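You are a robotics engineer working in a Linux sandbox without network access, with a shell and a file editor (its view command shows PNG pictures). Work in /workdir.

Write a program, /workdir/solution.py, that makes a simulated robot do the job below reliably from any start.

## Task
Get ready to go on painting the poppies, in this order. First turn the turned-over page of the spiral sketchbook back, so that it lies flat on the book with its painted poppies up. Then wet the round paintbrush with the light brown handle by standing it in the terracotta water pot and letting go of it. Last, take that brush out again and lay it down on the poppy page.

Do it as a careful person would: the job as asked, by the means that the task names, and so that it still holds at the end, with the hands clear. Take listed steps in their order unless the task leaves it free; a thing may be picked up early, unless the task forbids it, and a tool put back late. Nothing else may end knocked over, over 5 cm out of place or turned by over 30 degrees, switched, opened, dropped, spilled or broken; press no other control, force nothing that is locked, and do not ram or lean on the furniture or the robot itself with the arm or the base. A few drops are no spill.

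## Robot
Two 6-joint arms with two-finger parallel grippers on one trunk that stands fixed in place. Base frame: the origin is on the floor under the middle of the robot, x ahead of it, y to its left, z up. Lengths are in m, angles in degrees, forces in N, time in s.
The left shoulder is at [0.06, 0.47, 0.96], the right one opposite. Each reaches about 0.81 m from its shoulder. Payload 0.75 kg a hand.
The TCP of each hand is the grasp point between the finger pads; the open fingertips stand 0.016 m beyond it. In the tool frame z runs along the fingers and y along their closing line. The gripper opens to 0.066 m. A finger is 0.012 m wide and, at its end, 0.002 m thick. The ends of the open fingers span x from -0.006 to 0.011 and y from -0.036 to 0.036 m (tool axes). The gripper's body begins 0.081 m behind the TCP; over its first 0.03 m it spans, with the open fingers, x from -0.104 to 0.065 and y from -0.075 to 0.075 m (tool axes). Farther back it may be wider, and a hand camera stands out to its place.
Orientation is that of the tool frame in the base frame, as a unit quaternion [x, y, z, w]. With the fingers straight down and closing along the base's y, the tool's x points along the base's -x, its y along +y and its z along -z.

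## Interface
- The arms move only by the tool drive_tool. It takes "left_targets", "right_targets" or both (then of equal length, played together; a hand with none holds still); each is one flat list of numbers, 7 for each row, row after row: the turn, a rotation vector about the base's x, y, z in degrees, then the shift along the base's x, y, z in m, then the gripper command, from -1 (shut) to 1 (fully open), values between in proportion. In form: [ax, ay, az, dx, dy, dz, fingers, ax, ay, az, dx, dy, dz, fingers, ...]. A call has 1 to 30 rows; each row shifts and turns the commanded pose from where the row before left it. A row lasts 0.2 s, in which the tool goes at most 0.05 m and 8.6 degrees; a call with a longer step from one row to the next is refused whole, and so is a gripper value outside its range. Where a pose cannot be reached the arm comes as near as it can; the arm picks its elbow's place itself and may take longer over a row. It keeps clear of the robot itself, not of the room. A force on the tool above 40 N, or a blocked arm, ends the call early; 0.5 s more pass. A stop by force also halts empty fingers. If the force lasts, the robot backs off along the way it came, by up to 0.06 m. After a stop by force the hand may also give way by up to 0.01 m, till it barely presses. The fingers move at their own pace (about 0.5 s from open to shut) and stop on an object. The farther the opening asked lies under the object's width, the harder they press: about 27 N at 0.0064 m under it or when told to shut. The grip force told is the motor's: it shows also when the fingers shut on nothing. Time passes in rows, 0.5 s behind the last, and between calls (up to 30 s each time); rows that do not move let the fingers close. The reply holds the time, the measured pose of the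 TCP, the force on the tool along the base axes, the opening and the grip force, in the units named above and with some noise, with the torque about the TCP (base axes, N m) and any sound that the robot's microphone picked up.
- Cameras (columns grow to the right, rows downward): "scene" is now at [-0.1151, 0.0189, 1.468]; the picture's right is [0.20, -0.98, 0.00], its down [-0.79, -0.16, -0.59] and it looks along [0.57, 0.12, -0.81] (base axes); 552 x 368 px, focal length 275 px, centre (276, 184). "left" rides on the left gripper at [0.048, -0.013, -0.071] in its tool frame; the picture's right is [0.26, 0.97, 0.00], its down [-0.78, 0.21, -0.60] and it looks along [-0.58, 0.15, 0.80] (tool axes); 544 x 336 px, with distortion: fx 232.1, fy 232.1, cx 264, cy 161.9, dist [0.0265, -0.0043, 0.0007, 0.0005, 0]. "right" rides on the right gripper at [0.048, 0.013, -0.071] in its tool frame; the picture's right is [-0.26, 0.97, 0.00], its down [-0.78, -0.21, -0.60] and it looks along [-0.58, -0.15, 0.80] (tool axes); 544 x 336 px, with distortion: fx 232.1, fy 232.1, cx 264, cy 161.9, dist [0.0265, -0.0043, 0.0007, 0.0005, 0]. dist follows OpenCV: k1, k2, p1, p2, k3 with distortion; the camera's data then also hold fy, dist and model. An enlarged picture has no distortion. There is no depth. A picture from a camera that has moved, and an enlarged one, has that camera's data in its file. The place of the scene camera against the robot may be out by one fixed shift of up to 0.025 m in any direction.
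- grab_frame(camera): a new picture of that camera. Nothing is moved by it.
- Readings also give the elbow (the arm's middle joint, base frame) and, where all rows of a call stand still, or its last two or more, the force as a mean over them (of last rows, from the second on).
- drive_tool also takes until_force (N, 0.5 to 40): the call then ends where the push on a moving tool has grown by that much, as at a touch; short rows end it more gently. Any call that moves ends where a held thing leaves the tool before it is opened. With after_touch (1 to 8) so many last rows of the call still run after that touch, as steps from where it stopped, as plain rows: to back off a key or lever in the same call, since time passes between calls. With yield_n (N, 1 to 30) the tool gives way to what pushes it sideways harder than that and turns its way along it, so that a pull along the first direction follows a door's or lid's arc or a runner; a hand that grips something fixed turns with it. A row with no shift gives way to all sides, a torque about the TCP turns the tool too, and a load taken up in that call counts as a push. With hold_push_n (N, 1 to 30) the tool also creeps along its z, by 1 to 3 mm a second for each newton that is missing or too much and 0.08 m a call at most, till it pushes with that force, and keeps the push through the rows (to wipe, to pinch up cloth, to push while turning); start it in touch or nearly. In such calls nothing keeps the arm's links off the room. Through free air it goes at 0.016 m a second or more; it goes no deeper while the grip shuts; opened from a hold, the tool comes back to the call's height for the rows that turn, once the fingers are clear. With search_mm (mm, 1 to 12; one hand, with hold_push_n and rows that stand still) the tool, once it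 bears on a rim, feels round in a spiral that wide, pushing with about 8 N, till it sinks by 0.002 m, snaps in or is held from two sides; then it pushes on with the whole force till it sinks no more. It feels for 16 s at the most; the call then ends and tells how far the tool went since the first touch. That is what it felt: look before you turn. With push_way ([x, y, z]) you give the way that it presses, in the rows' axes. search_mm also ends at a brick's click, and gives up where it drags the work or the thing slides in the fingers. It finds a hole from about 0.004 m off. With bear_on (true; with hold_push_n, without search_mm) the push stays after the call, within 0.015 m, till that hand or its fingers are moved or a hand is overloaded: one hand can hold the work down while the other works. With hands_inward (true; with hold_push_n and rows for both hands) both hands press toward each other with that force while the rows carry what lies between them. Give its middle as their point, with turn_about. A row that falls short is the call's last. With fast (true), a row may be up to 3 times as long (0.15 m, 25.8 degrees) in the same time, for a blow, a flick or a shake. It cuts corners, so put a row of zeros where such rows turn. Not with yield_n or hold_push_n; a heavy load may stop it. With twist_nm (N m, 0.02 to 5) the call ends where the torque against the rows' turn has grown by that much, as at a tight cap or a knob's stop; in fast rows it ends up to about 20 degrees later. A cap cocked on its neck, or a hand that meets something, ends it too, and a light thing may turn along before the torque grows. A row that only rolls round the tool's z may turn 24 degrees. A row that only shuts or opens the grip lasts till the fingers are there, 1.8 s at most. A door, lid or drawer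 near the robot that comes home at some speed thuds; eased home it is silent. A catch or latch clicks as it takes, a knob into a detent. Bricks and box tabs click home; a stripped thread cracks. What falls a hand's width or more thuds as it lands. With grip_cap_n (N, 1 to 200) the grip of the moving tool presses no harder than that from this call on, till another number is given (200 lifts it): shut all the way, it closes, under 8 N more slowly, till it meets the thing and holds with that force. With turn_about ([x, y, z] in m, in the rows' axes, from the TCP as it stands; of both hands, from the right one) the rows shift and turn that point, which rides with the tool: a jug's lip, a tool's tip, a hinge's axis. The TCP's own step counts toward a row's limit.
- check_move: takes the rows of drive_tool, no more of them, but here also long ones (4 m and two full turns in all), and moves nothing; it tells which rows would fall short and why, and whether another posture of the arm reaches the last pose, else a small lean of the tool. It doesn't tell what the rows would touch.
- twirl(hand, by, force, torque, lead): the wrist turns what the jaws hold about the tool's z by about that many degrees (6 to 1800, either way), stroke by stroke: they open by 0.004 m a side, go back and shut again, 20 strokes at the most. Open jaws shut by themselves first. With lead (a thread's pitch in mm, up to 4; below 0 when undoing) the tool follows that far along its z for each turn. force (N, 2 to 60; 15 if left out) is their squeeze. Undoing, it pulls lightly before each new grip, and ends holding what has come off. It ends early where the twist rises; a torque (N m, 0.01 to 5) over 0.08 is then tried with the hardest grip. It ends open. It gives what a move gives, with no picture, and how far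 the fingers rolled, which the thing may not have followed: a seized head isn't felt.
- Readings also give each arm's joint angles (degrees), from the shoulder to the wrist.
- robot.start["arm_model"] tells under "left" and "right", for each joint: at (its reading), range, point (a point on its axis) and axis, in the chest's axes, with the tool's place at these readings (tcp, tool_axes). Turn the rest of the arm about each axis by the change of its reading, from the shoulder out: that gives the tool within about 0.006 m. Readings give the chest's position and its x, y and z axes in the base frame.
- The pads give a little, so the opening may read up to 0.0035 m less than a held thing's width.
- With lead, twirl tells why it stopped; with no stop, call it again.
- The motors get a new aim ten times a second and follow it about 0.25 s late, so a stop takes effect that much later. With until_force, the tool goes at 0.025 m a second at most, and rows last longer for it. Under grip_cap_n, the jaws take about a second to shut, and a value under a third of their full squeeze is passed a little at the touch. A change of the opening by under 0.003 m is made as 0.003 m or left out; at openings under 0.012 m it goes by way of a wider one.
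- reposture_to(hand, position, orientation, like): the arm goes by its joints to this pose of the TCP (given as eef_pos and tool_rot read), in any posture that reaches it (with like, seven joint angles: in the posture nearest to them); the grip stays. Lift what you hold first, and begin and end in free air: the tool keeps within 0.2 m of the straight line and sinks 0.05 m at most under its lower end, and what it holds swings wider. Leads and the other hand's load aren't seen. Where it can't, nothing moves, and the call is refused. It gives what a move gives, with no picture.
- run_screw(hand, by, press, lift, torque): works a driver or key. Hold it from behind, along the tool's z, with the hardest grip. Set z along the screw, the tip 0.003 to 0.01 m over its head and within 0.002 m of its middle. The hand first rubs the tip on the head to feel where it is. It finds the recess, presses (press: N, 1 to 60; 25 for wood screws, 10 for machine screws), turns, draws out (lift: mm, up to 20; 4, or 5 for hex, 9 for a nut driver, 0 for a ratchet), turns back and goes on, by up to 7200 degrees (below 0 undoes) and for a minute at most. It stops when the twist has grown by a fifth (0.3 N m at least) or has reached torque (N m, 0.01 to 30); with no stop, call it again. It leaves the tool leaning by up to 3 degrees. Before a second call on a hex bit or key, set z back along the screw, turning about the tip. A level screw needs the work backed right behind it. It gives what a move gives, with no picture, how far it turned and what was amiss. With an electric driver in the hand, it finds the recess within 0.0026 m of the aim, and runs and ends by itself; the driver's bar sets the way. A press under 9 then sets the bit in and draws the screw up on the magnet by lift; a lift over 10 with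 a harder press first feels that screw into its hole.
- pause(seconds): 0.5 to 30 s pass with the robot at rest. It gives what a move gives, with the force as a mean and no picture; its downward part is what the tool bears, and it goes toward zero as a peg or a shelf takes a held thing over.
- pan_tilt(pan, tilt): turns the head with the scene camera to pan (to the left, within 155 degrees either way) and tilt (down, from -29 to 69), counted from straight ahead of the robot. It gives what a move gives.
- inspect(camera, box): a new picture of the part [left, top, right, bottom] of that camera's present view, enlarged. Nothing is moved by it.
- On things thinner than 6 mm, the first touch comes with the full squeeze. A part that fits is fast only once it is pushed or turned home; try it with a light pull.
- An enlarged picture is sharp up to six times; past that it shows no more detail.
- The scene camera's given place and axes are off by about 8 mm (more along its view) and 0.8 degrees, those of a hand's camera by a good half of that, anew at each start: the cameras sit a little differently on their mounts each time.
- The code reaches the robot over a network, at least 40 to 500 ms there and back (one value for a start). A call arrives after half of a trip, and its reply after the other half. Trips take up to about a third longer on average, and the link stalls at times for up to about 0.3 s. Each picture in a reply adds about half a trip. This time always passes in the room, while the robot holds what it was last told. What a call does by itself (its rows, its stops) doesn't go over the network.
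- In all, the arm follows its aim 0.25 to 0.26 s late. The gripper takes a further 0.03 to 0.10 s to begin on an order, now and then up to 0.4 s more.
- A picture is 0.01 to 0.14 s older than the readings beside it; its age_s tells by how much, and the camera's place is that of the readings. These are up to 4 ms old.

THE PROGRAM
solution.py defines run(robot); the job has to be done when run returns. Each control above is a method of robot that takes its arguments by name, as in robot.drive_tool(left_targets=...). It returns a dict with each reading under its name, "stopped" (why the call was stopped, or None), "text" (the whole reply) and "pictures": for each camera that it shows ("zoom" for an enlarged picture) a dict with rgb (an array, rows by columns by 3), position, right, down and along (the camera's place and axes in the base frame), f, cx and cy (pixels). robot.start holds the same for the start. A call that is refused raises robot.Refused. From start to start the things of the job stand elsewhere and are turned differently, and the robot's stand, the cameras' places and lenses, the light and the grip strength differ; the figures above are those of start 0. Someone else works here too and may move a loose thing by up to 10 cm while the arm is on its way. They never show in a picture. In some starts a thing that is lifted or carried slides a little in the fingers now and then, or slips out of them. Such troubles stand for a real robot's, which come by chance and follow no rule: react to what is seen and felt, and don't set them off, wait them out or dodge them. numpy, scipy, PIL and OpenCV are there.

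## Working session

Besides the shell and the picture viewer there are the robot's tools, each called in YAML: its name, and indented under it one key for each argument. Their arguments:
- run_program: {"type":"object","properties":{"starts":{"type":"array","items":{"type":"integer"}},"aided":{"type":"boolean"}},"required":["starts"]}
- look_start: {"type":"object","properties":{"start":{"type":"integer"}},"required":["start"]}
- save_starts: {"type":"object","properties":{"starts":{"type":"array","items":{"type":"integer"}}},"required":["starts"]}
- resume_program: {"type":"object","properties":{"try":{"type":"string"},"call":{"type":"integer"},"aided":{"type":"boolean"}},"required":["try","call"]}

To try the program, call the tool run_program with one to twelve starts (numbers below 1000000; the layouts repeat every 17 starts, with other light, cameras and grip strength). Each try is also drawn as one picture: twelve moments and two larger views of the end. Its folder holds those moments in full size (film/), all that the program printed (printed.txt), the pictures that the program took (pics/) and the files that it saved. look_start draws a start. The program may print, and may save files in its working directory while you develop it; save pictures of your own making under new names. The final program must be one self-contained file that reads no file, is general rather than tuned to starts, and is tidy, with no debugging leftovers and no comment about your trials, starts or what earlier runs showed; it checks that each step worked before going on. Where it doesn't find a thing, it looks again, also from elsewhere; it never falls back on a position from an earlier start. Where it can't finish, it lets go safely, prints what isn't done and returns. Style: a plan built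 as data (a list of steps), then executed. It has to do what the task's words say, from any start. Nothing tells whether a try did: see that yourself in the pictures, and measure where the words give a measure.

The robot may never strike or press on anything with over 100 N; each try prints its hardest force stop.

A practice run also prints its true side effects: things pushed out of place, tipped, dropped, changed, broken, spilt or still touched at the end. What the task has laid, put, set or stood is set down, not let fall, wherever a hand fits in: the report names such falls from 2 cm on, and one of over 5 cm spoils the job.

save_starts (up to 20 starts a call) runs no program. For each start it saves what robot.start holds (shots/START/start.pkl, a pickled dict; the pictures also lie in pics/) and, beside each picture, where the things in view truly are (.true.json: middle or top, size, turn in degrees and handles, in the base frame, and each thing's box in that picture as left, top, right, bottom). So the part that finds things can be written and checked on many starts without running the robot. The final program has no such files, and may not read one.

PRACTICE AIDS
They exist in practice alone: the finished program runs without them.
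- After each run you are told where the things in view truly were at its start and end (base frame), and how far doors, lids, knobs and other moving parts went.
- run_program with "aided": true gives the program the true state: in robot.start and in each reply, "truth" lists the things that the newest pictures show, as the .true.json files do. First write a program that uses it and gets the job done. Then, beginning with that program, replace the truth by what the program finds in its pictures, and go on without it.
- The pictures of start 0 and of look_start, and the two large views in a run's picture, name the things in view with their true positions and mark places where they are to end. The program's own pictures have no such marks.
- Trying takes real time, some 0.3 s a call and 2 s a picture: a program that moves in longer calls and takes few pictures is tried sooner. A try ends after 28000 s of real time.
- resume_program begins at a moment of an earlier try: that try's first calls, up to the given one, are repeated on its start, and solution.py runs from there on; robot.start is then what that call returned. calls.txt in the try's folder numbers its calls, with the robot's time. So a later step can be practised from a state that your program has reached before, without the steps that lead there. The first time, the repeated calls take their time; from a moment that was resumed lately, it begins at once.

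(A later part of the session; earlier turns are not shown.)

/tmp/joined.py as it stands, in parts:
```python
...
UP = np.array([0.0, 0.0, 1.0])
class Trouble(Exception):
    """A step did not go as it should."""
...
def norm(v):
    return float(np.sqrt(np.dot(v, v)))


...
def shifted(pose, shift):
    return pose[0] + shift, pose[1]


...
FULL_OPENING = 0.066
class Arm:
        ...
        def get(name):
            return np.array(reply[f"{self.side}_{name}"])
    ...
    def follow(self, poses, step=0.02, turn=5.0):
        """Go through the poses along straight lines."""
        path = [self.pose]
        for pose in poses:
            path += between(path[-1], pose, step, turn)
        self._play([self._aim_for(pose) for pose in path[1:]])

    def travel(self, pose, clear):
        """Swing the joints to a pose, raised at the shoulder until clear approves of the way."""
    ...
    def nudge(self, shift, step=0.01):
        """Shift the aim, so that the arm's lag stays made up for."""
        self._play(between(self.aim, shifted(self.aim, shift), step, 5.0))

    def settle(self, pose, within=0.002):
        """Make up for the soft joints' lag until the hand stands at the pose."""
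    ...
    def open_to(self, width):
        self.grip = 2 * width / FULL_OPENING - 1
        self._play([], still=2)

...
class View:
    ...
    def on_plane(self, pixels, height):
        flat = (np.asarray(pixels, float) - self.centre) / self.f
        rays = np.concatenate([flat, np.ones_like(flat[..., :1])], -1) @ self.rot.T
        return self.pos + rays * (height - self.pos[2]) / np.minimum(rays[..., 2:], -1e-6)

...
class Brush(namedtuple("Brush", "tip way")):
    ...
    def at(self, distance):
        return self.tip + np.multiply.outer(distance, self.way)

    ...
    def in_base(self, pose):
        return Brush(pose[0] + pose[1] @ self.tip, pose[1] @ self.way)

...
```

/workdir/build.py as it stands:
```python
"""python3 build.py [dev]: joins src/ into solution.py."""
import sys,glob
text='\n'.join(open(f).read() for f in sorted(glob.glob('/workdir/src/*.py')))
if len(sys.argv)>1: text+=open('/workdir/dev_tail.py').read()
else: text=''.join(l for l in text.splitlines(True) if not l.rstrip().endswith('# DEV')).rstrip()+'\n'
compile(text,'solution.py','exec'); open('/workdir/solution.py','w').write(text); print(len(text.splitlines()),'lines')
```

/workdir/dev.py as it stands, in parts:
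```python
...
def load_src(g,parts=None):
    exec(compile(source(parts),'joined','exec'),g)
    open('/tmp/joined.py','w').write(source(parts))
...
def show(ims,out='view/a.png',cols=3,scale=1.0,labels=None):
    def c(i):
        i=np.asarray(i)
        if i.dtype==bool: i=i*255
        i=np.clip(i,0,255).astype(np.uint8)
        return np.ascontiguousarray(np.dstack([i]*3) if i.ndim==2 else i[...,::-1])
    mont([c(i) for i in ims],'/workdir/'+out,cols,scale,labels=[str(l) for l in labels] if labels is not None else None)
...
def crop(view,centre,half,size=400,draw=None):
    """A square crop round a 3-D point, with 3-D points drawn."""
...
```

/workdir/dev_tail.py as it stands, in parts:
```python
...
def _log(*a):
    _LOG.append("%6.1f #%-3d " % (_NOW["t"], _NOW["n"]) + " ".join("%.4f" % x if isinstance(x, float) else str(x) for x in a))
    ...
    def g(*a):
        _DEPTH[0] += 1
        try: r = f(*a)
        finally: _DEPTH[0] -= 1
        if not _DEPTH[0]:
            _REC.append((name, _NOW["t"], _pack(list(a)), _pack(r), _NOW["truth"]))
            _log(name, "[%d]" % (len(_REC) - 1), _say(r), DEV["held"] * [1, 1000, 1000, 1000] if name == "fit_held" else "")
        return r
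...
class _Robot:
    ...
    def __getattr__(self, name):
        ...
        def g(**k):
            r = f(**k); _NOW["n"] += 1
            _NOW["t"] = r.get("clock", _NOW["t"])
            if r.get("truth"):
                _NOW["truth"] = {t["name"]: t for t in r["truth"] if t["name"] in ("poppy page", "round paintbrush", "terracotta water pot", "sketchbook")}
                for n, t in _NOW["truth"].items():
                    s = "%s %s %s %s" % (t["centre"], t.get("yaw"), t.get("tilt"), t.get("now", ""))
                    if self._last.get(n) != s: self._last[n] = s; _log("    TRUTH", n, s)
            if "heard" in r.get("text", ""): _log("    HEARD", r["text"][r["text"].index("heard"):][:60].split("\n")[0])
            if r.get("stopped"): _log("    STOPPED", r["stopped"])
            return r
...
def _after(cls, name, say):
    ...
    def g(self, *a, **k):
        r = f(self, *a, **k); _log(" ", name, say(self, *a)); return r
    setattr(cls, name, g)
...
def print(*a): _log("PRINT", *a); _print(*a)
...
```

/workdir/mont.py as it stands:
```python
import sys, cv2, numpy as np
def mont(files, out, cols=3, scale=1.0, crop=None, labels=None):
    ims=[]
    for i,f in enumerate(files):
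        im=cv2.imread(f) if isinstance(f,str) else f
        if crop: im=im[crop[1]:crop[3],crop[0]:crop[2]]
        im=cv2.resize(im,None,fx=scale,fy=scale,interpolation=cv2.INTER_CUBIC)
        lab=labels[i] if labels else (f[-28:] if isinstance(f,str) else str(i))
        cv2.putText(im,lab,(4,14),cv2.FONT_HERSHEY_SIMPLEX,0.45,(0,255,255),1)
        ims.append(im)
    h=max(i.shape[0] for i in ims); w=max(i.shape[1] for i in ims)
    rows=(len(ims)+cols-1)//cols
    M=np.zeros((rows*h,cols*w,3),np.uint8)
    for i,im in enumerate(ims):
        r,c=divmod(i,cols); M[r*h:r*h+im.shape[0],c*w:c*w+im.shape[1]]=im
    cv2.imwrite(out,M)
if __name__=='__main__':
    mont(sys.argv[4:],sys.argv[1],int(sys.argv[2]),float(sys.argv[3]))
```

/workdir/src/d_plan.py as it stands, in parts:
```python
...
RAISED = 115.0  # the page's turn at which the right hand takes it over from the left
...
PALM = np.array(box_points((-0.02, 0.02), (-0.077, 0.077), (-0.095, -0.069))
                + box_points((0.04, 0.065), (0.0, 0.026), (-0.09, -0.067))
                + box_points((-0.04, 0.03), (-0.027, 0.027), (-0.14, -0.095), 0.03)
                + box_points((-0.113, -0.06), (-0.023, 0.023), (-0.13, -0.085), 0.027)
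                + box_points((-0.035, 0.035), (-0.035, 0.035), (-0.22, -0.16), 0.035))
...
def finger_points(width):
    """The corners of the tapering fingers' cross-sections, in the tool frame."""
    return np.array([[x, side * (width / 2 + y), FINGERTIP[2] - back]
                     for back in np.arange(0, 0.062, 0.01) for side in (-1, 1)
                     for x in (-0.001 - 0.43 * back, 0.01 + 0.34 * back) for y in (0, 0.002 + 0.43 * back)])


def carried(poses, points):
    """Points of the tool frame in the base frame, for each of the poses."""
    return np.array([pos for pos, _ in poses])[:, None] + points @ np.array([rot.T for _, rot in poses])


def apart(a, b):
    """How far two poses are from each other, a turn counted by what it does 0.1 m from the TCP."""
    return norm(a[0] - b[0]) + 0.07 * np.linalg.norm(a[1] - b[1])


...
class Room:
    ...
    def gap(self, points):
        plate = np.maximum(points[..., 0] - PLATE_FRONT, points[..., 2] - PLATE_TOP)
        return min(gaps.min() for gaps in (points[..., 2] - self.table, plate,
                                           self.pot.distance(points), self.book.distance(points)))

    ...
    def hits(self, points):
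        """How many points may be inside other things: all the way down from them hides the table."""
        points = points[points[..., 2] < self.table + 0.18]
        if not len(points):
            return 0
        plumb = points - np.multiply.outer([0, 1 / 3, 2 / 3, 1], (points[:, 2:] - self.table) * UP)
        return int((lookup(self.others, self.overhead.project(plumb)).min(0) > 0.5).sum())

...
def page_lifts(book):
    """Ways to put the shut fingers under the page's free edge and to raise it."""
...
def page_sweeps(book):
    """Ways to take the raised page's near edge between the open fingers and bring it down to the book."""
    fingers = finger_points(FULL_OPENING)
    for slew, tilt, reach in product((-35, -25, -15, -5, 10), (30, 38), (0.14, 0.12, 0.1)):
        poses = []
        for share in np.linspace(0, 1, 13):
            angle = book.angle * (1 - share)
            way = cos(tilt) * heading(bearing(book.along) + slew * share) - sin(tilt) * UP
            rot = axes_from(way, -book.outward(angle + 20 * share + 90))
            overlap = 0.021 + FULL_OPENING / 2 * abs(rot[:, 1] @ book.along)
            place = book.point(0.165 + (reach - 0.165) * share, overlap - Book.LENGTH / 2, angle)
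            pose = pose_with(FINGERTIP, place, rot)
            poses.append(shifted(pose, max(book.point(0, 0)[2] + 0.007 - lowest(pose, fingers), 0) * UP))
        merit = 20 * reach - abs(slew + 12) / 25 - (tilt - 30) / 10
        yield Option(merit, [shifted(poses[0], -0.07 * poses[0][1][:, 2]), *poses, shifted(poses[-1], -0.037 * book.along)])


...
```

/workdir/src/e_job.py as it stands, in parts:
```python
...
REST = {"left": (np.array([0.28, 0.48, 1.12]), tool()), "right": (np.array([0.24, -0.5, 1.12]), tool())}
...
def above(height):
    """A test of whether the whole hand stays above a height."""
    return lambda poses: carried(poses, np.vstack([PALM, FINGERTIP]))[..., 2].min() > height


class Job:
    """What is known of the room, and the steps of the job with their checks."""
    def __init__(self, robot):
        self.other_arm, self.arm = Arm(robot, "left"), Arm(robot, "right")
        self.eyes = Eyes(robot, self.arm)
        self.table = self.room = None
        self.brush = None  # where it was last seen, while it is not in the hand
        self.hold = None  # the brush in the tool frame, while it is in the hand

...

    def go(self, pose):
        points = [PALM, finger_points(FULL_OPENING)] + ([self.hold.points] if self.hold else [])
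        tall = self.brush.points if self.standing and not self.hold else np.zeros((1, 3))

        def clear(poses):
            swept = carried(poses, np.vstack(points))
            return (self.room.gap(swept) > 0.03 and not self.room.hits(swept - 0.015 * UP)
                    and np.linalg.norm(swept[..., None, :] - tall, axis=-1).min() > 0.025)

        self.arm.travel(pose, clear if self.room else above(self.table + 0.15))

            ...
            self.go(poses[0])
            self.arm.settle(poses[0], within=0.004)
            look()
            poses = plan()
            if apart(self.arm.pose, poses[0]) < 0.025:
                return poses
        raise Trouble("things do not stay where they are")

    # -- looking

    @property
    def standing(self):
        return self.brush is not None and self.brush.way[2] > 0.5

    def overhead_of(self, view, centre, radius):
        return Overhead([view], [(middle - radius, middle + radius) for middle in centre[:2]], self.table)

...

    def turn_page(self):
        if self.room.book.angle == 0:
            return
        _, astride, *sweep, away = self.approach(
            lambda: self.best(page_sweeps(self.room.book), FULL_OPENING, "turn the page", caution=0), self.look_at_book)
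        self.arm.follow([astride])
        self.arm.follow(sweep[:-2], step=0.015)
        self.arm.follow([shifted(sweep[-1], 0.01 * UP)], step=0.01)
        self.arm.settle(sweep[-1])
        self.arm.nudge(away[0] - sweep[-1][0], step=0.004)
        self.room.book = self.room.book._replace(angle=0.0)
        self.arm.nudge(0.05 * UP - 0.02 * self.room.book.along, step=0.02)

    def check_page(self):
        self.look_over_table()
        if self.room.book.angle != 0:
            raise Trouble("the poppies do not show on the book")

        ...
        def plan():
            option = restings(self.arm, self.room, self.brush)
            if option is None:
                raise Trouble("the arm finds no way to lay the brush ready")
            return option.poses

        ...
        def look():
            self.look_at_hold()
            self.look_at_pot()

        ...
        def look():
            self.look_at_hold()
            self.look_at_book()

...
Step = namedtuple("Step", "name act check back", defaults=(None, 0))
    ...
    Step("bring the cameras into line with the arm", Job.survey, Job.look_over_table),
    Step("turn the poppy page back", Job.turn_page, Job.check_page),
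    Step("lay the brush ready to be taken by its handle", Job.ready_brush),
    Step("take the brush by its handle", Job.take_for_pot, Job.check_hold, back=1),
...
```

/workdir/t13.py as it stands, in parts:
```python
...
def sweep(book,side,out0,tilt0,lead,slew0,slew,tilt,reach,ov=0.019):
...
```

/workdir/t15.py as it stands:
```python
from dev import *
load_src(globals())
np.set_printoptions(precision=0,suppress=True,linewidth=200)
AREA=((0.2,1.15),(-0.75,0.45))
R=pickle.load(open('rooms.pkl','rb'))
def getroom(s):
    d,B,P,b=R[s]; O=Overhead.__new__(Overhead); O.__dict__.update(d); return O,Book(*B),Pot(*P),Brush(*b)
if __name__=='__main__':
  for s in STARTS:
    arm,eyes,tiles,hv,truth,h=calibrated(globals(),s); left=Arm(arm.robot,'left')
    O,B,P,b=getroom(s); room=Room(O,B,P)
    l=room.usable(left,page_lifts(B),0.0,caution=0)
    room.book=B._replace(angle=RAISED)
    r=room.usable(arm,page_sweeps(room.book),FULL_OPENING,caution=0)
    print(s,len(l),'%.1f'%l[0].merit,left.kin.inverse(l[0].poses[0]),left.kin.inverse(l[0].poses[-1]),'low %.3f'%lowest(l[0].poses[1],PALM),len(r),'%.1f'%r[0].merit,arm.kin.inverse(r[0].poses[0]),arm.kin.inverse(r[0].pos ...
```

```bash
cd /workdir; python3 - <<'EOF'
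p='src/d_plan.py'; s=open(p).read()
s=s.replace("0.165 + (reach - 0.165) * share","0.178 + (reach - 0.178) * share")
open(p,'w').write(s)
p='src/e_job.py'; s=open(p).read()
old=s[s.index('    def go(self, pose):'):s.index('    # -- looking')]
new='''    def go(self, pose, arm=None):
        arm = arm or self.arm
        held = [self.hold.points] if self.hold and arm is self.arm else []
        tall = self.brush.points if self.standing and not self.hold else np.zeros((1, 3))

        def clear(poses):
            swept = carried(poses, np.vstack([PALM, finger_points(FULL_OPENING), *held]))
            return (self.room.gap(swept) > 0.03 and not self.room.hits(swept - 0.015 * UP)
                    and np.linalg.norm(swept[..., None, :] - tall, axis=-1).min() > 0.025)

        arm.travel(pose, clear if self.room else above(self.table + 0.15))

    def best(self, options, width, what, arm=None, **settings):
        usable = self.room.usable(arm or self.arm, options, width, **settings)
        if not usable:
            raise Trouble(f"the arm finds no way to {what}")
        return usable[0].poses

    def approach(self, plan, look, arm=None):
        """Go to where the planned poses begin, look from there, and plan anew until the plan stays."""
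        arm, poses = arm or self.arm, plan()
        for _ in range(3):
            self.go(poses[0], arm)
            arm.settle(poses[0], within=0.004)
            look()
            poses = plan()
            if apart(arm.pose, poses[0]) < 0.025:
                return poses
        raise Trouble("things do not stay where they are")

'''
s=s.replace(old,new)
old=s[s.index('    def turn_page(self):'):s.index('    def check_page')]
new='''    def raise_page(self):
        if self.room.book.angle == 0:
            return
        self.left.open_to(0.0)
        _, under, *arc = self.approach(
            lambda: self.best(page_lifts(self.room.book), 0.0, "raise the page", self.left, caution=0),
            self.look_at_book, self.left)
        self.left.follow([under, *arc], step=0.015)
        self.left.settle(arc[-1])
        self.room.book = self.room.book._replace(angle=RAISED)

    def lower_page(self):
        if self.room.book.angle == 0:
            return
        hover, astride, *sweep, away = self.best(page_sweeps(self.room.book), FULL_OPENING, "turn the page", caution=0)
        self.go(hover)
        self.arm.settle(hover)
        self.arm.follow([astride])
        self.arm.follow(sweep[:-2], step=0.015)
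        self.arm.follow([shifted(sweep[-1], 0.01 * UP)], step=0.01)
        self.arm.settle(sweep[-1])
        self.arm.nudge(away[0] - sweep[-1][0], step=0.004)
        self.room.book = self.room.book._replace(angle=0.0)
        self.arm.nudge(0.05 * UP - 0.02 * self.room.book.along, step=0.02)
        self.go(REST["left"], self.left)

'''
s=s.replace(old,new)
s=s.replace('self.other_arm','self.left')
s=s.replace('''    Step("turn the poppy page back", Job.turn_page, Job.check_page),
''','''    Step("raise the poppy page with the left hand", Job.raise_page),
    Step("bring the page down with the right hand", Job.lower_page, Job.check_page, back=1),
''')
open(p,'w').write(s)
p='dev_tail.py'; s=open(p).read()
s=s.replace('''            if r.get("stopped")''','''            for key in r:
                if "short" in key: _log("    SHORT", key, r[key])
            if r.get("stopped")''')
s=s.replace('''_log(" ", name, say(self, *a))''','''_log(" ", self.side[0], name, say(self, *a))''')
open(p,'w').write(s)
EOF
python3 t15.py | cut -c1-200; python3 build.py dev
```

```text
0 6 2.2 [   0.   16.  141.   90.   57. -153.] [  24.   14.  120.   90.   43. -123.] low 0.798 17 5.4 [ 88.  22. 101. -76.  50. -93.] [  63.   34.  119. -114.   45.   38.] gap 0.027
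1 9 2.7 [   5.   16.  142.  109.   50. -156.] [  26.   16.  116.  102.   31. -123.] low 0.797 28 5.7 [ 82.  23.  99. -77.  46. -96.] [  56.   37.  113. -116.   42.   35.] gap 0.038
3 11 3.0 [   8.   18.  137.  110.   48. -153.] [  27.   20.  110.   98.   30. -119.] low 0.798 23 5.7 [ 75.  24.  96. -79.  40. -99.] [  50.   40.  105. -119.   36.   31.] gap 0.045
4 10 2.8 [   9.   13.  145.  114.   48. -157.] [  29.   15.  117.  105.   28. -124.] low 0.803 27 5.7 [ 79.  22.  99. -78.  43. -98.] [  54.   37.  111. -118.   39.   34.] gap 0.042
5 9 2.5 [  16.   15.  142.  121.   45. -157.] [  32.   18.  112.  105.   25. -121.] low 0.801 23 5.7 [ 80.  15. 111. -83.  42. -91.] [  51.   33.  121. -128.   41.   43.] gap 0.041
6 9 2.8 [  16.   18.  136.  118.   44. -154.] [  32.   22.  106.   99.   26. -115.] low 0.797 22 5.7 [ 73.  18. 106. -84.  38. -94.] [  46.   37.  112. -129.   37.   39.] gap 0.045
7 6 2.4 [  14.   13.  145.  104.   52. -155.] [  34.   14.  118.   97.   35. -122.] low 0.803 16 5.5 [ 88.  14. 111. -79.  49. -89.] [  59.   31.  127. -122.   46.   45.] gap 0.030
9 9 2.7 [   5.   12.  144.  110.   49. -155.] [  26.   14.  118.  102.   30. -123.] low 0.807 27 5.7 [ 81.  22.  99. -77.  44. -98.] [  56.   36.  112. -117.   40.   34.] gap 0.044
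10 10 3.0 [   6.   15.  142.  111.   49. -154.] [  26.   16.  115.  100.   30. -121.] low 0.802 23 5.7 [  77.   24.   95.  -77.   41. -101.] [  52.   39.  105. -117.   36.   30.] gap 0.045
12 7 2.5 [  11.   16.  140.  101.   52. -153.] [  31.   17.  114.   93.   37. -120.] low 0.800 23 5.7 [ 82.  15. 110. -82.  44. -91.] [  54.   33.  121. -126.   42.   43.] gap 0.031
13 8 2.5 [   2.   16.  139.   91.   56. -152.] [  24.   16.  117.   90.   42. -121.] low 0.800 28 5.7 [ 82.  23.  99. -77.  45. -97.] [  57.   37.  112. -117.   40.   34.] gap 0.038
16 9 2.6 [  15.   16.  141.  119.   46. -157.] [  32.   19.  111.  104.   26. -121.] low 0.797 23 5.7 [ 80.  16. 110. -82.  43. -90.] [  52.   34.  120. -127.   42.   43.] gap 0.039
1539 lines
```

run_program:
  starts: [0]
  aided: true

```text
start 0: the program ran to its end; ended at 286 s after 185 calls; force stops 0; side effects: none; picture: runs/009_start0/film.png
truly, at the start (base frame, m): poppy page middle [0.387, 0.155, 0.811], turned to 152.0 degrees (shut 0.0, open 160.0); round paintbrush middle [0.552, -0.24, 0.753], turned -90.0 degrees; terracotta water pot middle [0.398, -0.291, 0.795], turned -100.0 degrees; sketchbook middle [0.484, -0.022, 0.761], turned -61.0 degrees; palette lid middle [0.416, 0.262, 0.754], turned -84.0 degrees; paint palette middle [0.417, 0.267, 0.765], turned -84.0 degrees
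truly, at the end (base frame, m): poppy page middle [0.49, -0.031, 0.765], turned to -0.0 degrees (shut 0.0, open 160.0); round paintbrush middle [0.408, -0.276, 0.816], turned 67.0 degrees; terracotta water pot middle [0.398, -0.291, 0.795], turned -100.0 degrees; sketchbook middle [0.485, -0.02, 0.761], turned -62.0 degrees; cordless hair dryer middle [0.486, -0.539, 0.779], turned -90.0 degrees; poppy study card middle [0.65, -0.33, 0.75], turned -86.0 degrees; pencil sketch middle [0.464, 0.541, 0.75], its own corners [[0.347, 0.68, 0.751], [0.372, 0.384, 0.75], [0.581, 0.402, 0.75], [0.556, 0.698, 0.75]], 100% lying open; paint palette middle [0.417, 0.267, 0.765], turned -84.0 degrees; orange paint tube middle [0.687, 0.005, 0.754], turned -82.0 degrees; deep yellow paint tube middle [0.707, -0.023, 0.755], turned -75.0 degrees; lemon yellow paint tube middle [0.702, -0.006, 0.757], turned -80.0 degrees
truly, parts that move: poppy page turns from 0 (shut) to 160 (open) degrees: 152 at the start, -0 to 152 on the way, -0 at the end; dryer switch slides from 0 (shut) to 12 (open) mm: -0 at the start, -0 to -0 on the way, -0 at the end; bamboo slats turns from 115 (shut) to 0 (open) degrees: 115.5 at the start, 115.5 to 115.5 on the way, 115.5 at the end; bamboo slats turns from 62 (shut) to 0 (open) degrees: 62.3 at the start, 62.3 to 62.3 on the way, 62.3 at the end; bamboo slats turns from 30 (shut) to 0 (open) degrees: 2.3 at the start, 2.3 to 2.3 on the way, 2.3 at the end; bamboo slats turns from 30 (shut) to 0 (open) degrees: 0 at the start, 0 to 0 on the way, 0 at the end; bamboo slats turns from 34 (shut) to 0 (open) degrees: 33.7 at the start, 33.7 to 33.7 on the way, 33.7 at the end; bamboo slats turns from 30 (shut) to 0 (open) degrees: -0 at the start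, -0 to -0 on the way, -0 at the end
Could not take the brush out again: the brush is not in the hand
Could not take the brush out again: the brush is not in the hand
Could not take the brush out again: the brush is not in the hand
Could not take the brush out again: the brush is not in the hand
Not done: take the brush out again; lay the brush on the poppy page
```

```bash
cd /workdir; sed -n 20,200p runs/009_start0/log.txt | cut -c1-210
```

```text
  59.8 #38  == raise the poppy page with the left hand
  66.1 #39    l open_to 0 -> 0.0
  74.7 #42    l settle miss [-1.6  0.  -1.7] turn 0.7 lead [ -0.8  -0.8 -11.5] q [   4.   13.  146.   94.   56. -155.]
  74.7 #43  find_book [5] hinge [436.1  60.5 760. ] yaw -61.1 ang 149.9 [0.33, 0.83, 0.29, 0.43, 1.6] 
  79.5 #44      TRUTH poppy page [0.409, 0.114, 0.859] None None 117.4
  79.5 #44    l follow miss [ 4.7 -4.8  5.3] w 0.0 F [-5.5  3.3 -6.3]
  80.5 #45      TRUTH poppy page [0.411, 0.111, 0.862] None None 115.0
  81.6 #46      TRUTH poppy page [0.412, 0.109, 0.862] None None 114.0
  81.6 #46    l settle miss [-1.4  1.  -0.3] turn 0.2 lead [ 3.8 -2.9  5.4] q [  28.   12.  123.   94.   40. -125.]
  81.6 #46  == bring the page down with the right hand
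  88.3 #47      TRUTH poppy page [0.412, 0.109, 0.863] None None 113.6
  90.8 #48      TRUTH poppy page [0.412, 0.109, 0.863] None None 113.5
  91.8 #49      TRUTH poppy page [0.413, 0.108, 0.863] None None 113.5
  91.8 #49    r settle miss [ 0.2  0.6 -0.1] turn 0.9 lead [-0.4  5.2  1.4] q [ 88.  21. 100. -72.  51. -95.]
  93.5 #50      TRUTH poppy page [0.413, 0.108, 0.863] None None 113.4
  93.5 #50    r follow miss [1.1 4.8 1.3] w 65.9 F [ -2.7 -13.3   1.6]
  98.3 #51      TRUTH poppy page [0.487, -0.029, 0.792] None None 13.8
  98.3 #51    r follow miss [ 1.6  2.4 -1.8] w 65.9 F [-2.7 -3.   7.7]
 100.2 #52      TRUTH poppy page [0.488, -0.03, 0.787] None None 11.0
 100.2 #52    r follow miss [ 0.6  5.8 -1.2] w 65.9 F [-4.  -9.1  6.4]
 101.2 #53      TRUTH poppy page [0.489, -0.031, 0.779] None None 7.2
 102.2 #54      TRUTH poppy page [0.49, -0.03, 0.779] None None 7.0
 102.2 #54      TRUTH sketchbook [0.484, -0.02, 0.761] -62.0 0 
 102.2 #54    r settle miss [0.  0.1 1.1] turn 0.6 lead [1.1 6.9 1.7] q [  62.   34.  119. -111.   45.   37.]
 105.1 #55      TRUTH poppy page [0.49, -0.031, 0.765] None None -0.0
 105.1 #55      TRUTH sketchbook [0.485, -0.02, 0.761] -62.0 0 
 105.1 #55      HEARD heard: thud
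 113.6 #58    r open_to 66 -> 65.9
 121.7 #66  find_book [6] hinge [439.9  63.8 760. ] yaw -61.9 ang 0.0 [0.42, 0.43, 0.32, 0.85] 
 121.7 #66  find_pot [7] foot [ 399.2 -295.5  749. ] [0.97, 0.17, 0.21] 
 121.7 #66  find_lying [8] mid [ 554.4 -244.3  752.5] az -0.3 el 0.0 score 0.140 rivals [0.075, 0.074] 
 121.7 #66  fit_lying [9] mid [ 554.5 -244.3  752.5] az -0.3 el 0.0 score 0.140 
 121.7 #66  == lay the brush ready to be taken by its handle
 132.6 #68    r settle miss [-0.7 -0.8  0. ] turn 0.2 lead [3.4 3.9 1.6] q [24. 46. 63.  3. 71. 25.]
 132.6 #70  fit_lying [10] mid [ 555.3 -244.3  752.5] az -0.2 el 0.0 score 0.209 
 135.8 #71    r open_to 22 -> 22.3
 137.2 #72    r follow miss [ 1.6  1.3 -3.2] w 22.3 F [3.2 2.  5. ]
 138.0 #73    down [ 1.9  1.1 -8.3] lead [ 2.8  1.9 -2.2] F [-2.2 -0.9  4.5]
 138.9 #74    down [ 3.   2.1 -0.4] lead [5.  3.6 0.8] F [-16.7  -7.4   5.1]
 139.7 #75    down [1.1 0.9 0.1] lead [ 4.9  3.7 -0.7] F [-18.   -8.3   5.2]
 140.6 #76    down [-0.2  0.1  0. ] lead [ 4.3  3.5 -2.8] F [-23.8 -10.7   9.7]
 141.8 #77      TRUTH round paintbrush [0.553, -0.238, 0.753] -90.0 90 
 141.8 #77    r open_to 0 -> 5.8
 143.4 #78      TRUTH round paintbrush [0.542, -0.244, 0.791] -90.0 93 
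 143.4 #78    r follow miss [ 8.6  4.2 22.6] w 5.8 F [ 1.   1.3 -8.2]
 148.7 #79      TRUTH round paintbrush [0.551, -0.245, 0.811] 30.0 90 
 149.9 #80      TRUTH round paintbrush [0.553, -0.244, 0.775] 30.0 90 
 149.9 #80    r follow miss [ 1.   2.6 -1.9] w 5.8 F [5.  1.6 3.8]
 150.9 #81      TRUTH round paintbrush [0.554, -0.245, 0.761] 30.0 90 
 150.9 #81    down [ 0.6  2.8 -7.7] lead [ 1.2  4.3 -0.9] F [4.3 2.5 3.7]
 151.7 #82      TRUTH round paintbrush [0.554, -0.243, 0.757] 30.0 90 
 151.7 #82    down [ 0.8  0.5 -3.2] lead [ 1.8  3.7 -1.1] F [-1.5 -1.3  4.3]
 152.5 #83      TRUTH round paintbrush [0.554, -0.243, 0.755] 30.0 90 
 152.5 #83    down [ 0.6  0.6 -1. ] lead [ 2.1  4.1 -0.9] F [-3.8 -1.7  4.8]
 153.4 #84      TRUTH round paintbrush [0.556, -0.242, 0.754] 30.0 90 
 153.4 #84    down [-1.  -0.2 -0.2] lead [ 0.8  3.6 -2.1] F [2.3 0.2 4.2]
 154.2 #85      TRUTH round paintbrush [0.556, -0.242, 0.753] 30.0 90 
 154.2 #85    down [-1.4 -0.3  0.1] lead [-0.2  3.4 -3.8] F [5.6 2.2 8.5]
 155.1 #86      TRUTH round paintbrush [0.556, -0.242, 0.753] 30.0 91 
 155.1 #86    down [-1.5 -0.4  0.2] lead [-1.1  3.2 -5.7] F [ 7.7  3.3 11.4]
 156.3 #87      TRUTH round paintbrush [0.556, -0.242, 0.753] 30.0 90 
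 156.3 #87    r open_to 22 -> 21.2
 157.9 #88      TRUTH round paintbrush [0.559, -0.24, 0.754] 29.0 90 
 157.9 #88    r follow miss [ 7.6  5.7 23.6] w 22.0 F [-2.3 -0.7 -6.6]
 157.9 #88  == take the brush by its handle
 159.6 #89    r open_to 66 -> 65.9
 162.4 #91    r settle miss [0.5 0.8 0.9] turn 1.2 lead [2.7 5.6 7.1] q [ 37.  50.  59. -17.  76. -76.]
 162.4 #93  fit_lying [11] mid [ 561.2 -245.3  752.5] az 119.3 el 0.0 score 0.134 
 164.3 #94    r open_to 22 -> 22.0
 165.6 #95    r follow miss [ 2.4  1.9 -2. ] w 22.0 F [1.7 2.6 4.6]
 166.4 #96    down [ 3.3  2.3 -6.1] lead [4.8 3.3 0.6] F [-14.8 -10.3   3.9]
 167.2 #97    down [ 0.5  1.8 -2. ] lead [4.  4.1 1.1] F [-11.   -8.7   5.4]
 168.3 #98    down [-0.7  0.9 -1. ] lead [3.1 4.3 0.1] F [-0.4 -0.9  3.5]
 169.1 #99    down [-1.   0.7 -0.9] lead [ 2.4  4.6 -1.8] F [-3.3 -2.   7.8]
 169.9 #100   down [-2.7 -0.  -0.7] lead [ 0.1  4.3 -3.6] F [ 9.1  7.3 11.4]
 171.2 #101     TRUTH round paintbrush [0.561, -0.239, 0.754] 30.0 90 
 171.2 #101   r open_to 0 -> 3.6
 172.6 #102     TRUTH round paintbrush [0.549, -0.245, 0.79] 180.0 90 
 172.6 #102   r follow miss [ 7.7  4.9 22.5] w 3.6 F [-2.2 -0.8 -7.6]
 172.6 #102 == stand the brush in the pot and let go of it
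 177.3 #103     TRUTH round paintbrush [0.408, -0.27, 0.954] 58.0 11 
 178.4 #104     TRUTH round paintbrush [0.41, -0.27, 0.949] 58.0 12 
 178.4 #104   r settle miss [-0.7 -0.  -0.4] turn 0.7 lead [ 0.6 -0.6 -5.8] q [  10.   -9.  129.   76.   43. -100.]
 178.4 #106 fit_held [12] mid [50.   1.4 32.5] az 180.0 el -20.0 score 0.049 [ 0.4 -2.3  0.8  1.4]
 178.4 #107 find_pot [13] foot [ 399.5 -295.3  749. ] [0.96, 0.17, 0.15] 
 182.8 #108     TRUTH round paintbrush [0.409, -0.267, 0.841] 58.0 34 
 182.8 #108   r follow miss [3.8 3.2 0.2] w 3.6 F [-10.2  -5.6   1.6]
 183.9 #109     TRUTH round paintbrush [0.412, -0.265, 0.834] 58.0 34 
 183.9 #109   r settle miss [ 0.5  0.  -0.3] turn 0.9 lead [3.9 2.5 0.5] q [ 21.   8. 122.  51.  30. -78.]
 185.1 #110     TRUTH round paintbrush [0.408, -0.276, 0.816] 67.0 44 
 185.1 #110   r open_to 30 -> 29.5
 186.5 #111   r follow miss [-0.9 -0.   8.1] w 29.5 F [11.8  4.9 -4.7]
 187.8 #112   r open_to 66 -> 65.5
 190.4 #114 find_pot [14] foot [ 399.5 -295.4  749. ] [0.85, 0.17, 0.19] 
 190.4 #116 fit_standing [15] mid [ 384.6 -276.9  820.9] az 148.8 el 48.2 score 0.076 
 190.4 #116 == take the brush out again
 197.1 #117   r settle miss [ 0.6  2.2 -1.5] turn 1.4 lead [ 0.7  2.1 -1.5] q [  20.   19.   97.   25.   84. -134.]
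 197.1 #118 find_pot [16] foot [ 399.2 -295.4  749. ] [0.94, 0.15, 0.19] 
 197.1 #120 fit_standing [17] mid [ 384.8 -279.3  819.2] az 148.2 el 48.6 score 0.065 
 199.9 #121   r open_to 30 -> 29.5
 201.3 #122   r follow miss [-2.   2.7 -4. ] w 29.5 F [3.  0.4 5.2]
 205.5 #126   r settle miss [ 0.3 -0.6  1. ] turn 0.6 lead [3.7 2.3 5. ] q [  22.   22.  104.   26.   74. -136.]
 206.7 #127   r open_to 0 -> 0.0
 206.7 #127 PRINT Could not take the brush out again: the brush is not in the hand
 207.9 #128   r open_to 22 -> 22.0
 209.2 #129   r open_to 66 -> 65.5
 214.6 #136 find_book [18] hinge [439.9  63.9 760. ] yaw -61.9 ang 0.0 [0.42, 0.43, 0.36, 0.85] 
 214.6 #136 find_pot [19] foot [ 399.2 -295.4  749. ] [0.95, 0.15, 0.2] 
 214.6 #136 find_lying [20] mid [674.7  65.4 752.5] az -84.7 el 0.0 score 0.075 rivals [0.066, 0.065] 
 214.6 #137 fit_standing [21] mid [ 385.8 -277.6  819. ] az 148.9 el 48.3 score 0.074 
 214.6 #137 == take the brush out again
 225.5 #139   r settle miss [-0.1  0.   0.2] turn 0.9 lead [ 0.9  3.9 -0.6] q [  20.   20.   97.   24.   83. -135.]
 225.5 #140 find_pot [22] foot [ 399.5 -295.4  749. ] [0.93, 0.15, 0.19] 
 225.5 #142 fit_standing [23] mid [ 383.5 -278.7  820.7] az 148.1 el 48.6 score 0.068 
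 228.3 #143   r open_to 30 -> 29.5
 229.9 #144   r follow miss [-1.1  1.4 -3.6] w 29.5 F [1.9 0.7 6.1]
 230.9 #145   r settle miss [0.3 0.8 0.9] turn 0.8 lead [-0.3  1.9 -2.5] q [  22.   21.  104.   26.   74. -136.]
 232.2 #146   r open_to 0 -> 0.0
 232.2 #146 PRINT Could not take the brush out again: the brush is not in the hand
 233.4 #147   r open_to 22 -> 22.0
 234.8 #148   r open_to 66 -> 65.9
 240.3 #155 find_book [24] hinge [439.8  63.9 760. ] yaw -61.9 ang 0.0 [0.42, 0.43, 0.35, 0.85] 
 240.3 #155 find_pot [25] foot [ 399.  -295.4  749. ] [0.95, 0.14, 0.21] 
 240.3 #155 find_lying [26] mid [674.6  65.4 752.5] az -84.7 el 0.0 score 0.076 rivals [0.067, 0.063] 
 240.3 #156 fit_standing [27] mid [ 386.2 -277.4  818.9] az 148.7 el 48.5 score 0.073 
 240.3 #156 == take the brush out again
 251.8 #158   r settle miss [-0.3 -0.4  0.6] turn 0.8 lead [ 1.7  3.4 -0.2] q [  20.   20.   96.   25.   83. -134.]
 251.8 #159 find_pot [28] foot [ 399.4 -295.3  749. ] [0.92, 0.15, 0.18] 
 251.8 #161 fit_standing [29] mid [ 383.1 -278.6  821.5] az 147.9 el 48.4 score 0.069 
 254.7 #162   r open_to 30 -> 29.9
 256.1 #163   r follow miss [-0.4  0.9 -2.5] w 29.9 F [3.  1.2 3.7]
 257.2 #164   r settle miss [0.4 0.1 0.3] turn 0.7 lead [ 0.3  0.8 -2. ] q [  23.   21.  104.   27.   74. -135.]
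 258.4 #165   r open_to 0 -> 0.0
 258.4 #165 PRINT Could not take the brush out again: the brush is not in the hand
 259.6 #166   r open_to 22 -> 22.0
 260.9 #167   r open_to 66 -> 65.9
 266.7 #174 find_book [30] hinge [439.8  63.8 760. ] yaw -61.9 ang 0.0 [0.42, 0.43, 0.33, 0.85] 
 266.7 #174 find_pot [31] foot [ 399.1 -295.4  749. ] [0.95, 0.13, 0.2] 
 266.7 #174 find_lying [32] mid [674.7  65.3 752.5] az -84.8 el 0.0 score 0.076 rivals [0.067, 0.063] 
 266.7 #175 fit_standing [33] mid [ 384.8 -280.2  819.4] az 150.5 el 49.4 score 0.075 
 266.7 #175 == take the brush out again
 278.1 #177   r settle miss [-0.5 -0.1 -0.6] turn 0.8 lead [ 3.3  2.8 -2. ] q [  20.   20.   96.   24.   85. -136.]
 278.1 #178 find_pot [34] foot [ 399.2 -295.3  749. ] [0.94, 0.15, 0.18] 
 278.1 #180 fit_standing [35] mid [ 383.6 -277.8  820.5] az 151.6 el 49.9 score 0.073 
 281.0 #181   r open_to 30 -> 29.9
 282.4 #182   r follow miss [-0.4  2.5 -4.6] w 29.9 F [2.8 0.5 5. ]
 283.5 #183   r settle miss [ 0.6  0.6 -0.4] turn 0.5 lead [ 0.6  2.8 -4.6] q [  22.   22.  103.   26.   77. -139.]
 284.7 #184   r open_to 0 -> 0.0
 284.7 #184 PRINT Could not take the brush out again: the brush is not in the hand
 285.9 #185   r open_to 22 -> 22.0
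 285.9 #185 PRINT Not done: take the brush out again; lay the brush on the poppy page
```

View /workdir/runs/009_start0/film.png

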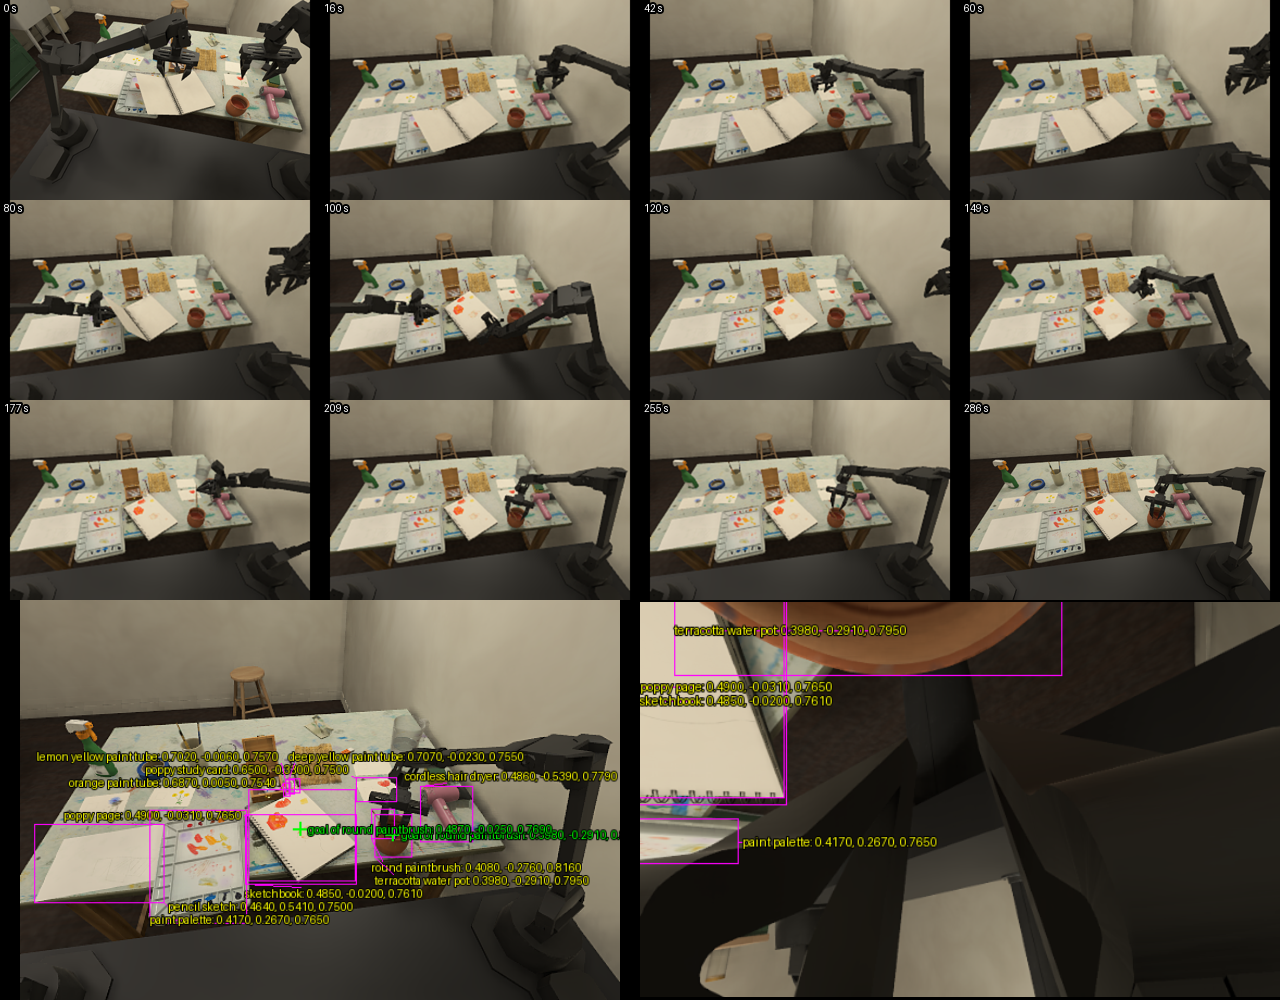

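```bash
cd /workdir; cat >> dev.py <<'EOF'
def unpack(g,x):
    if isinstance(x,tuple) and len(x) and isinstance(x[0],str):
        if x[0]=='View':
            v=g[x[1]].__new__(g[x[1]]); v.__dict__.update(x[2]); v.rgb=cv2.imdecode(x[3],-1)
            if x[1]=='Overhead':
                v.rgb=v.rgb.astype(np.float32); v.points=v.on_plane(np.indices(v.rgb.shape[:2])[::-1].transpose(1,2,0),v.height)
            return v
        if x[0]=='nt': return g[x[1]](*x[2])
        if x[0]=='tuple': return tuple(unpack(g,i) for i in x[1])
    if isinstance(x,list): return [unpack(g,i) for i in x]
    return x
def records(g,run,name=None):
    R=pickle.load(open(f'/workdir/runs/{run}/rec.pkl','rb'))
    return [(i,n,unpack(g,a),unpack(g,r),t) for i,(n,_,a,r,t) in enumerate(R) if name is None or n==name]
EOF
cat > t16.py <<'EOF'
from dev import *
import sys
load_src(globals())
ims=[];labs=[]
for i,n,a,r,t in records(globals(),sys.argv[1],'fit_standing')[:int(sys.argv[2])]:
    for v in a[0]:
        ims.append(crop(v,a[1].foot+0.08*UP,0.11,420,r[0].at(np.array([0.085,0.164]))) if v.f[0]>300 else cv2.resize(v.rgb,(680,420))); labs.append(i)
for i,n,a,r,t in records(globals(),sys.argv[1],'fit_held')[:1]:
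    for v in a[0]:
        b=r[0].in_base(a[1]); ims.append(crop(v,b.middle,0.11,420,b.at(np.array([0.0,0.164]))) if v.f[0]>300 else cv2.resize(v.rgb,(680,420))); labs.append(i)
show(ims,cols=2,labels=labs)
print(t)
EOF
python3 t16.py 009_start0 2
```

```text
{'poppy page': {'name': 'poppy page', 'centre': [0.49, -0.031, 0.765], 'handles': [[0.449, -0.164, 0.766]], 'moves': 'turns', 'axis': [-0.88, -0.48, 0.0], 'pivot': [0.437, 0.068, 0.761], 'now': -0.0, 'shut_open': [0.0, 160.0]}, 'round paintbrush': {'name': 'round paintbrush', 'centre': [0.41, -0.27, 0.949], 'size': [0.007, 0.007, 0.164], 'yaw': 58.0, 'tilt': 12, 'foot_top_z': [0.868, 1.03]}, 'terracotta water pot': {'name': 'terracotta water pot', 'centre': [0.398, -0.291, 0.795], 'size': [0.102, 0.099, 0.089], 'yaw': -100.0, 'tilt': 0, 'foot_top_z': [0.75, 0.839]}, 'sketchbook': {'name': 'sketchbook', 'centre': [0.485, -0.02, 0.761], 'size': [0.223, 0.298, 0.023], 'yaw': -62.0, 'tilt': 0, 'foot_top_z': [0.75, 0.773]}}
```

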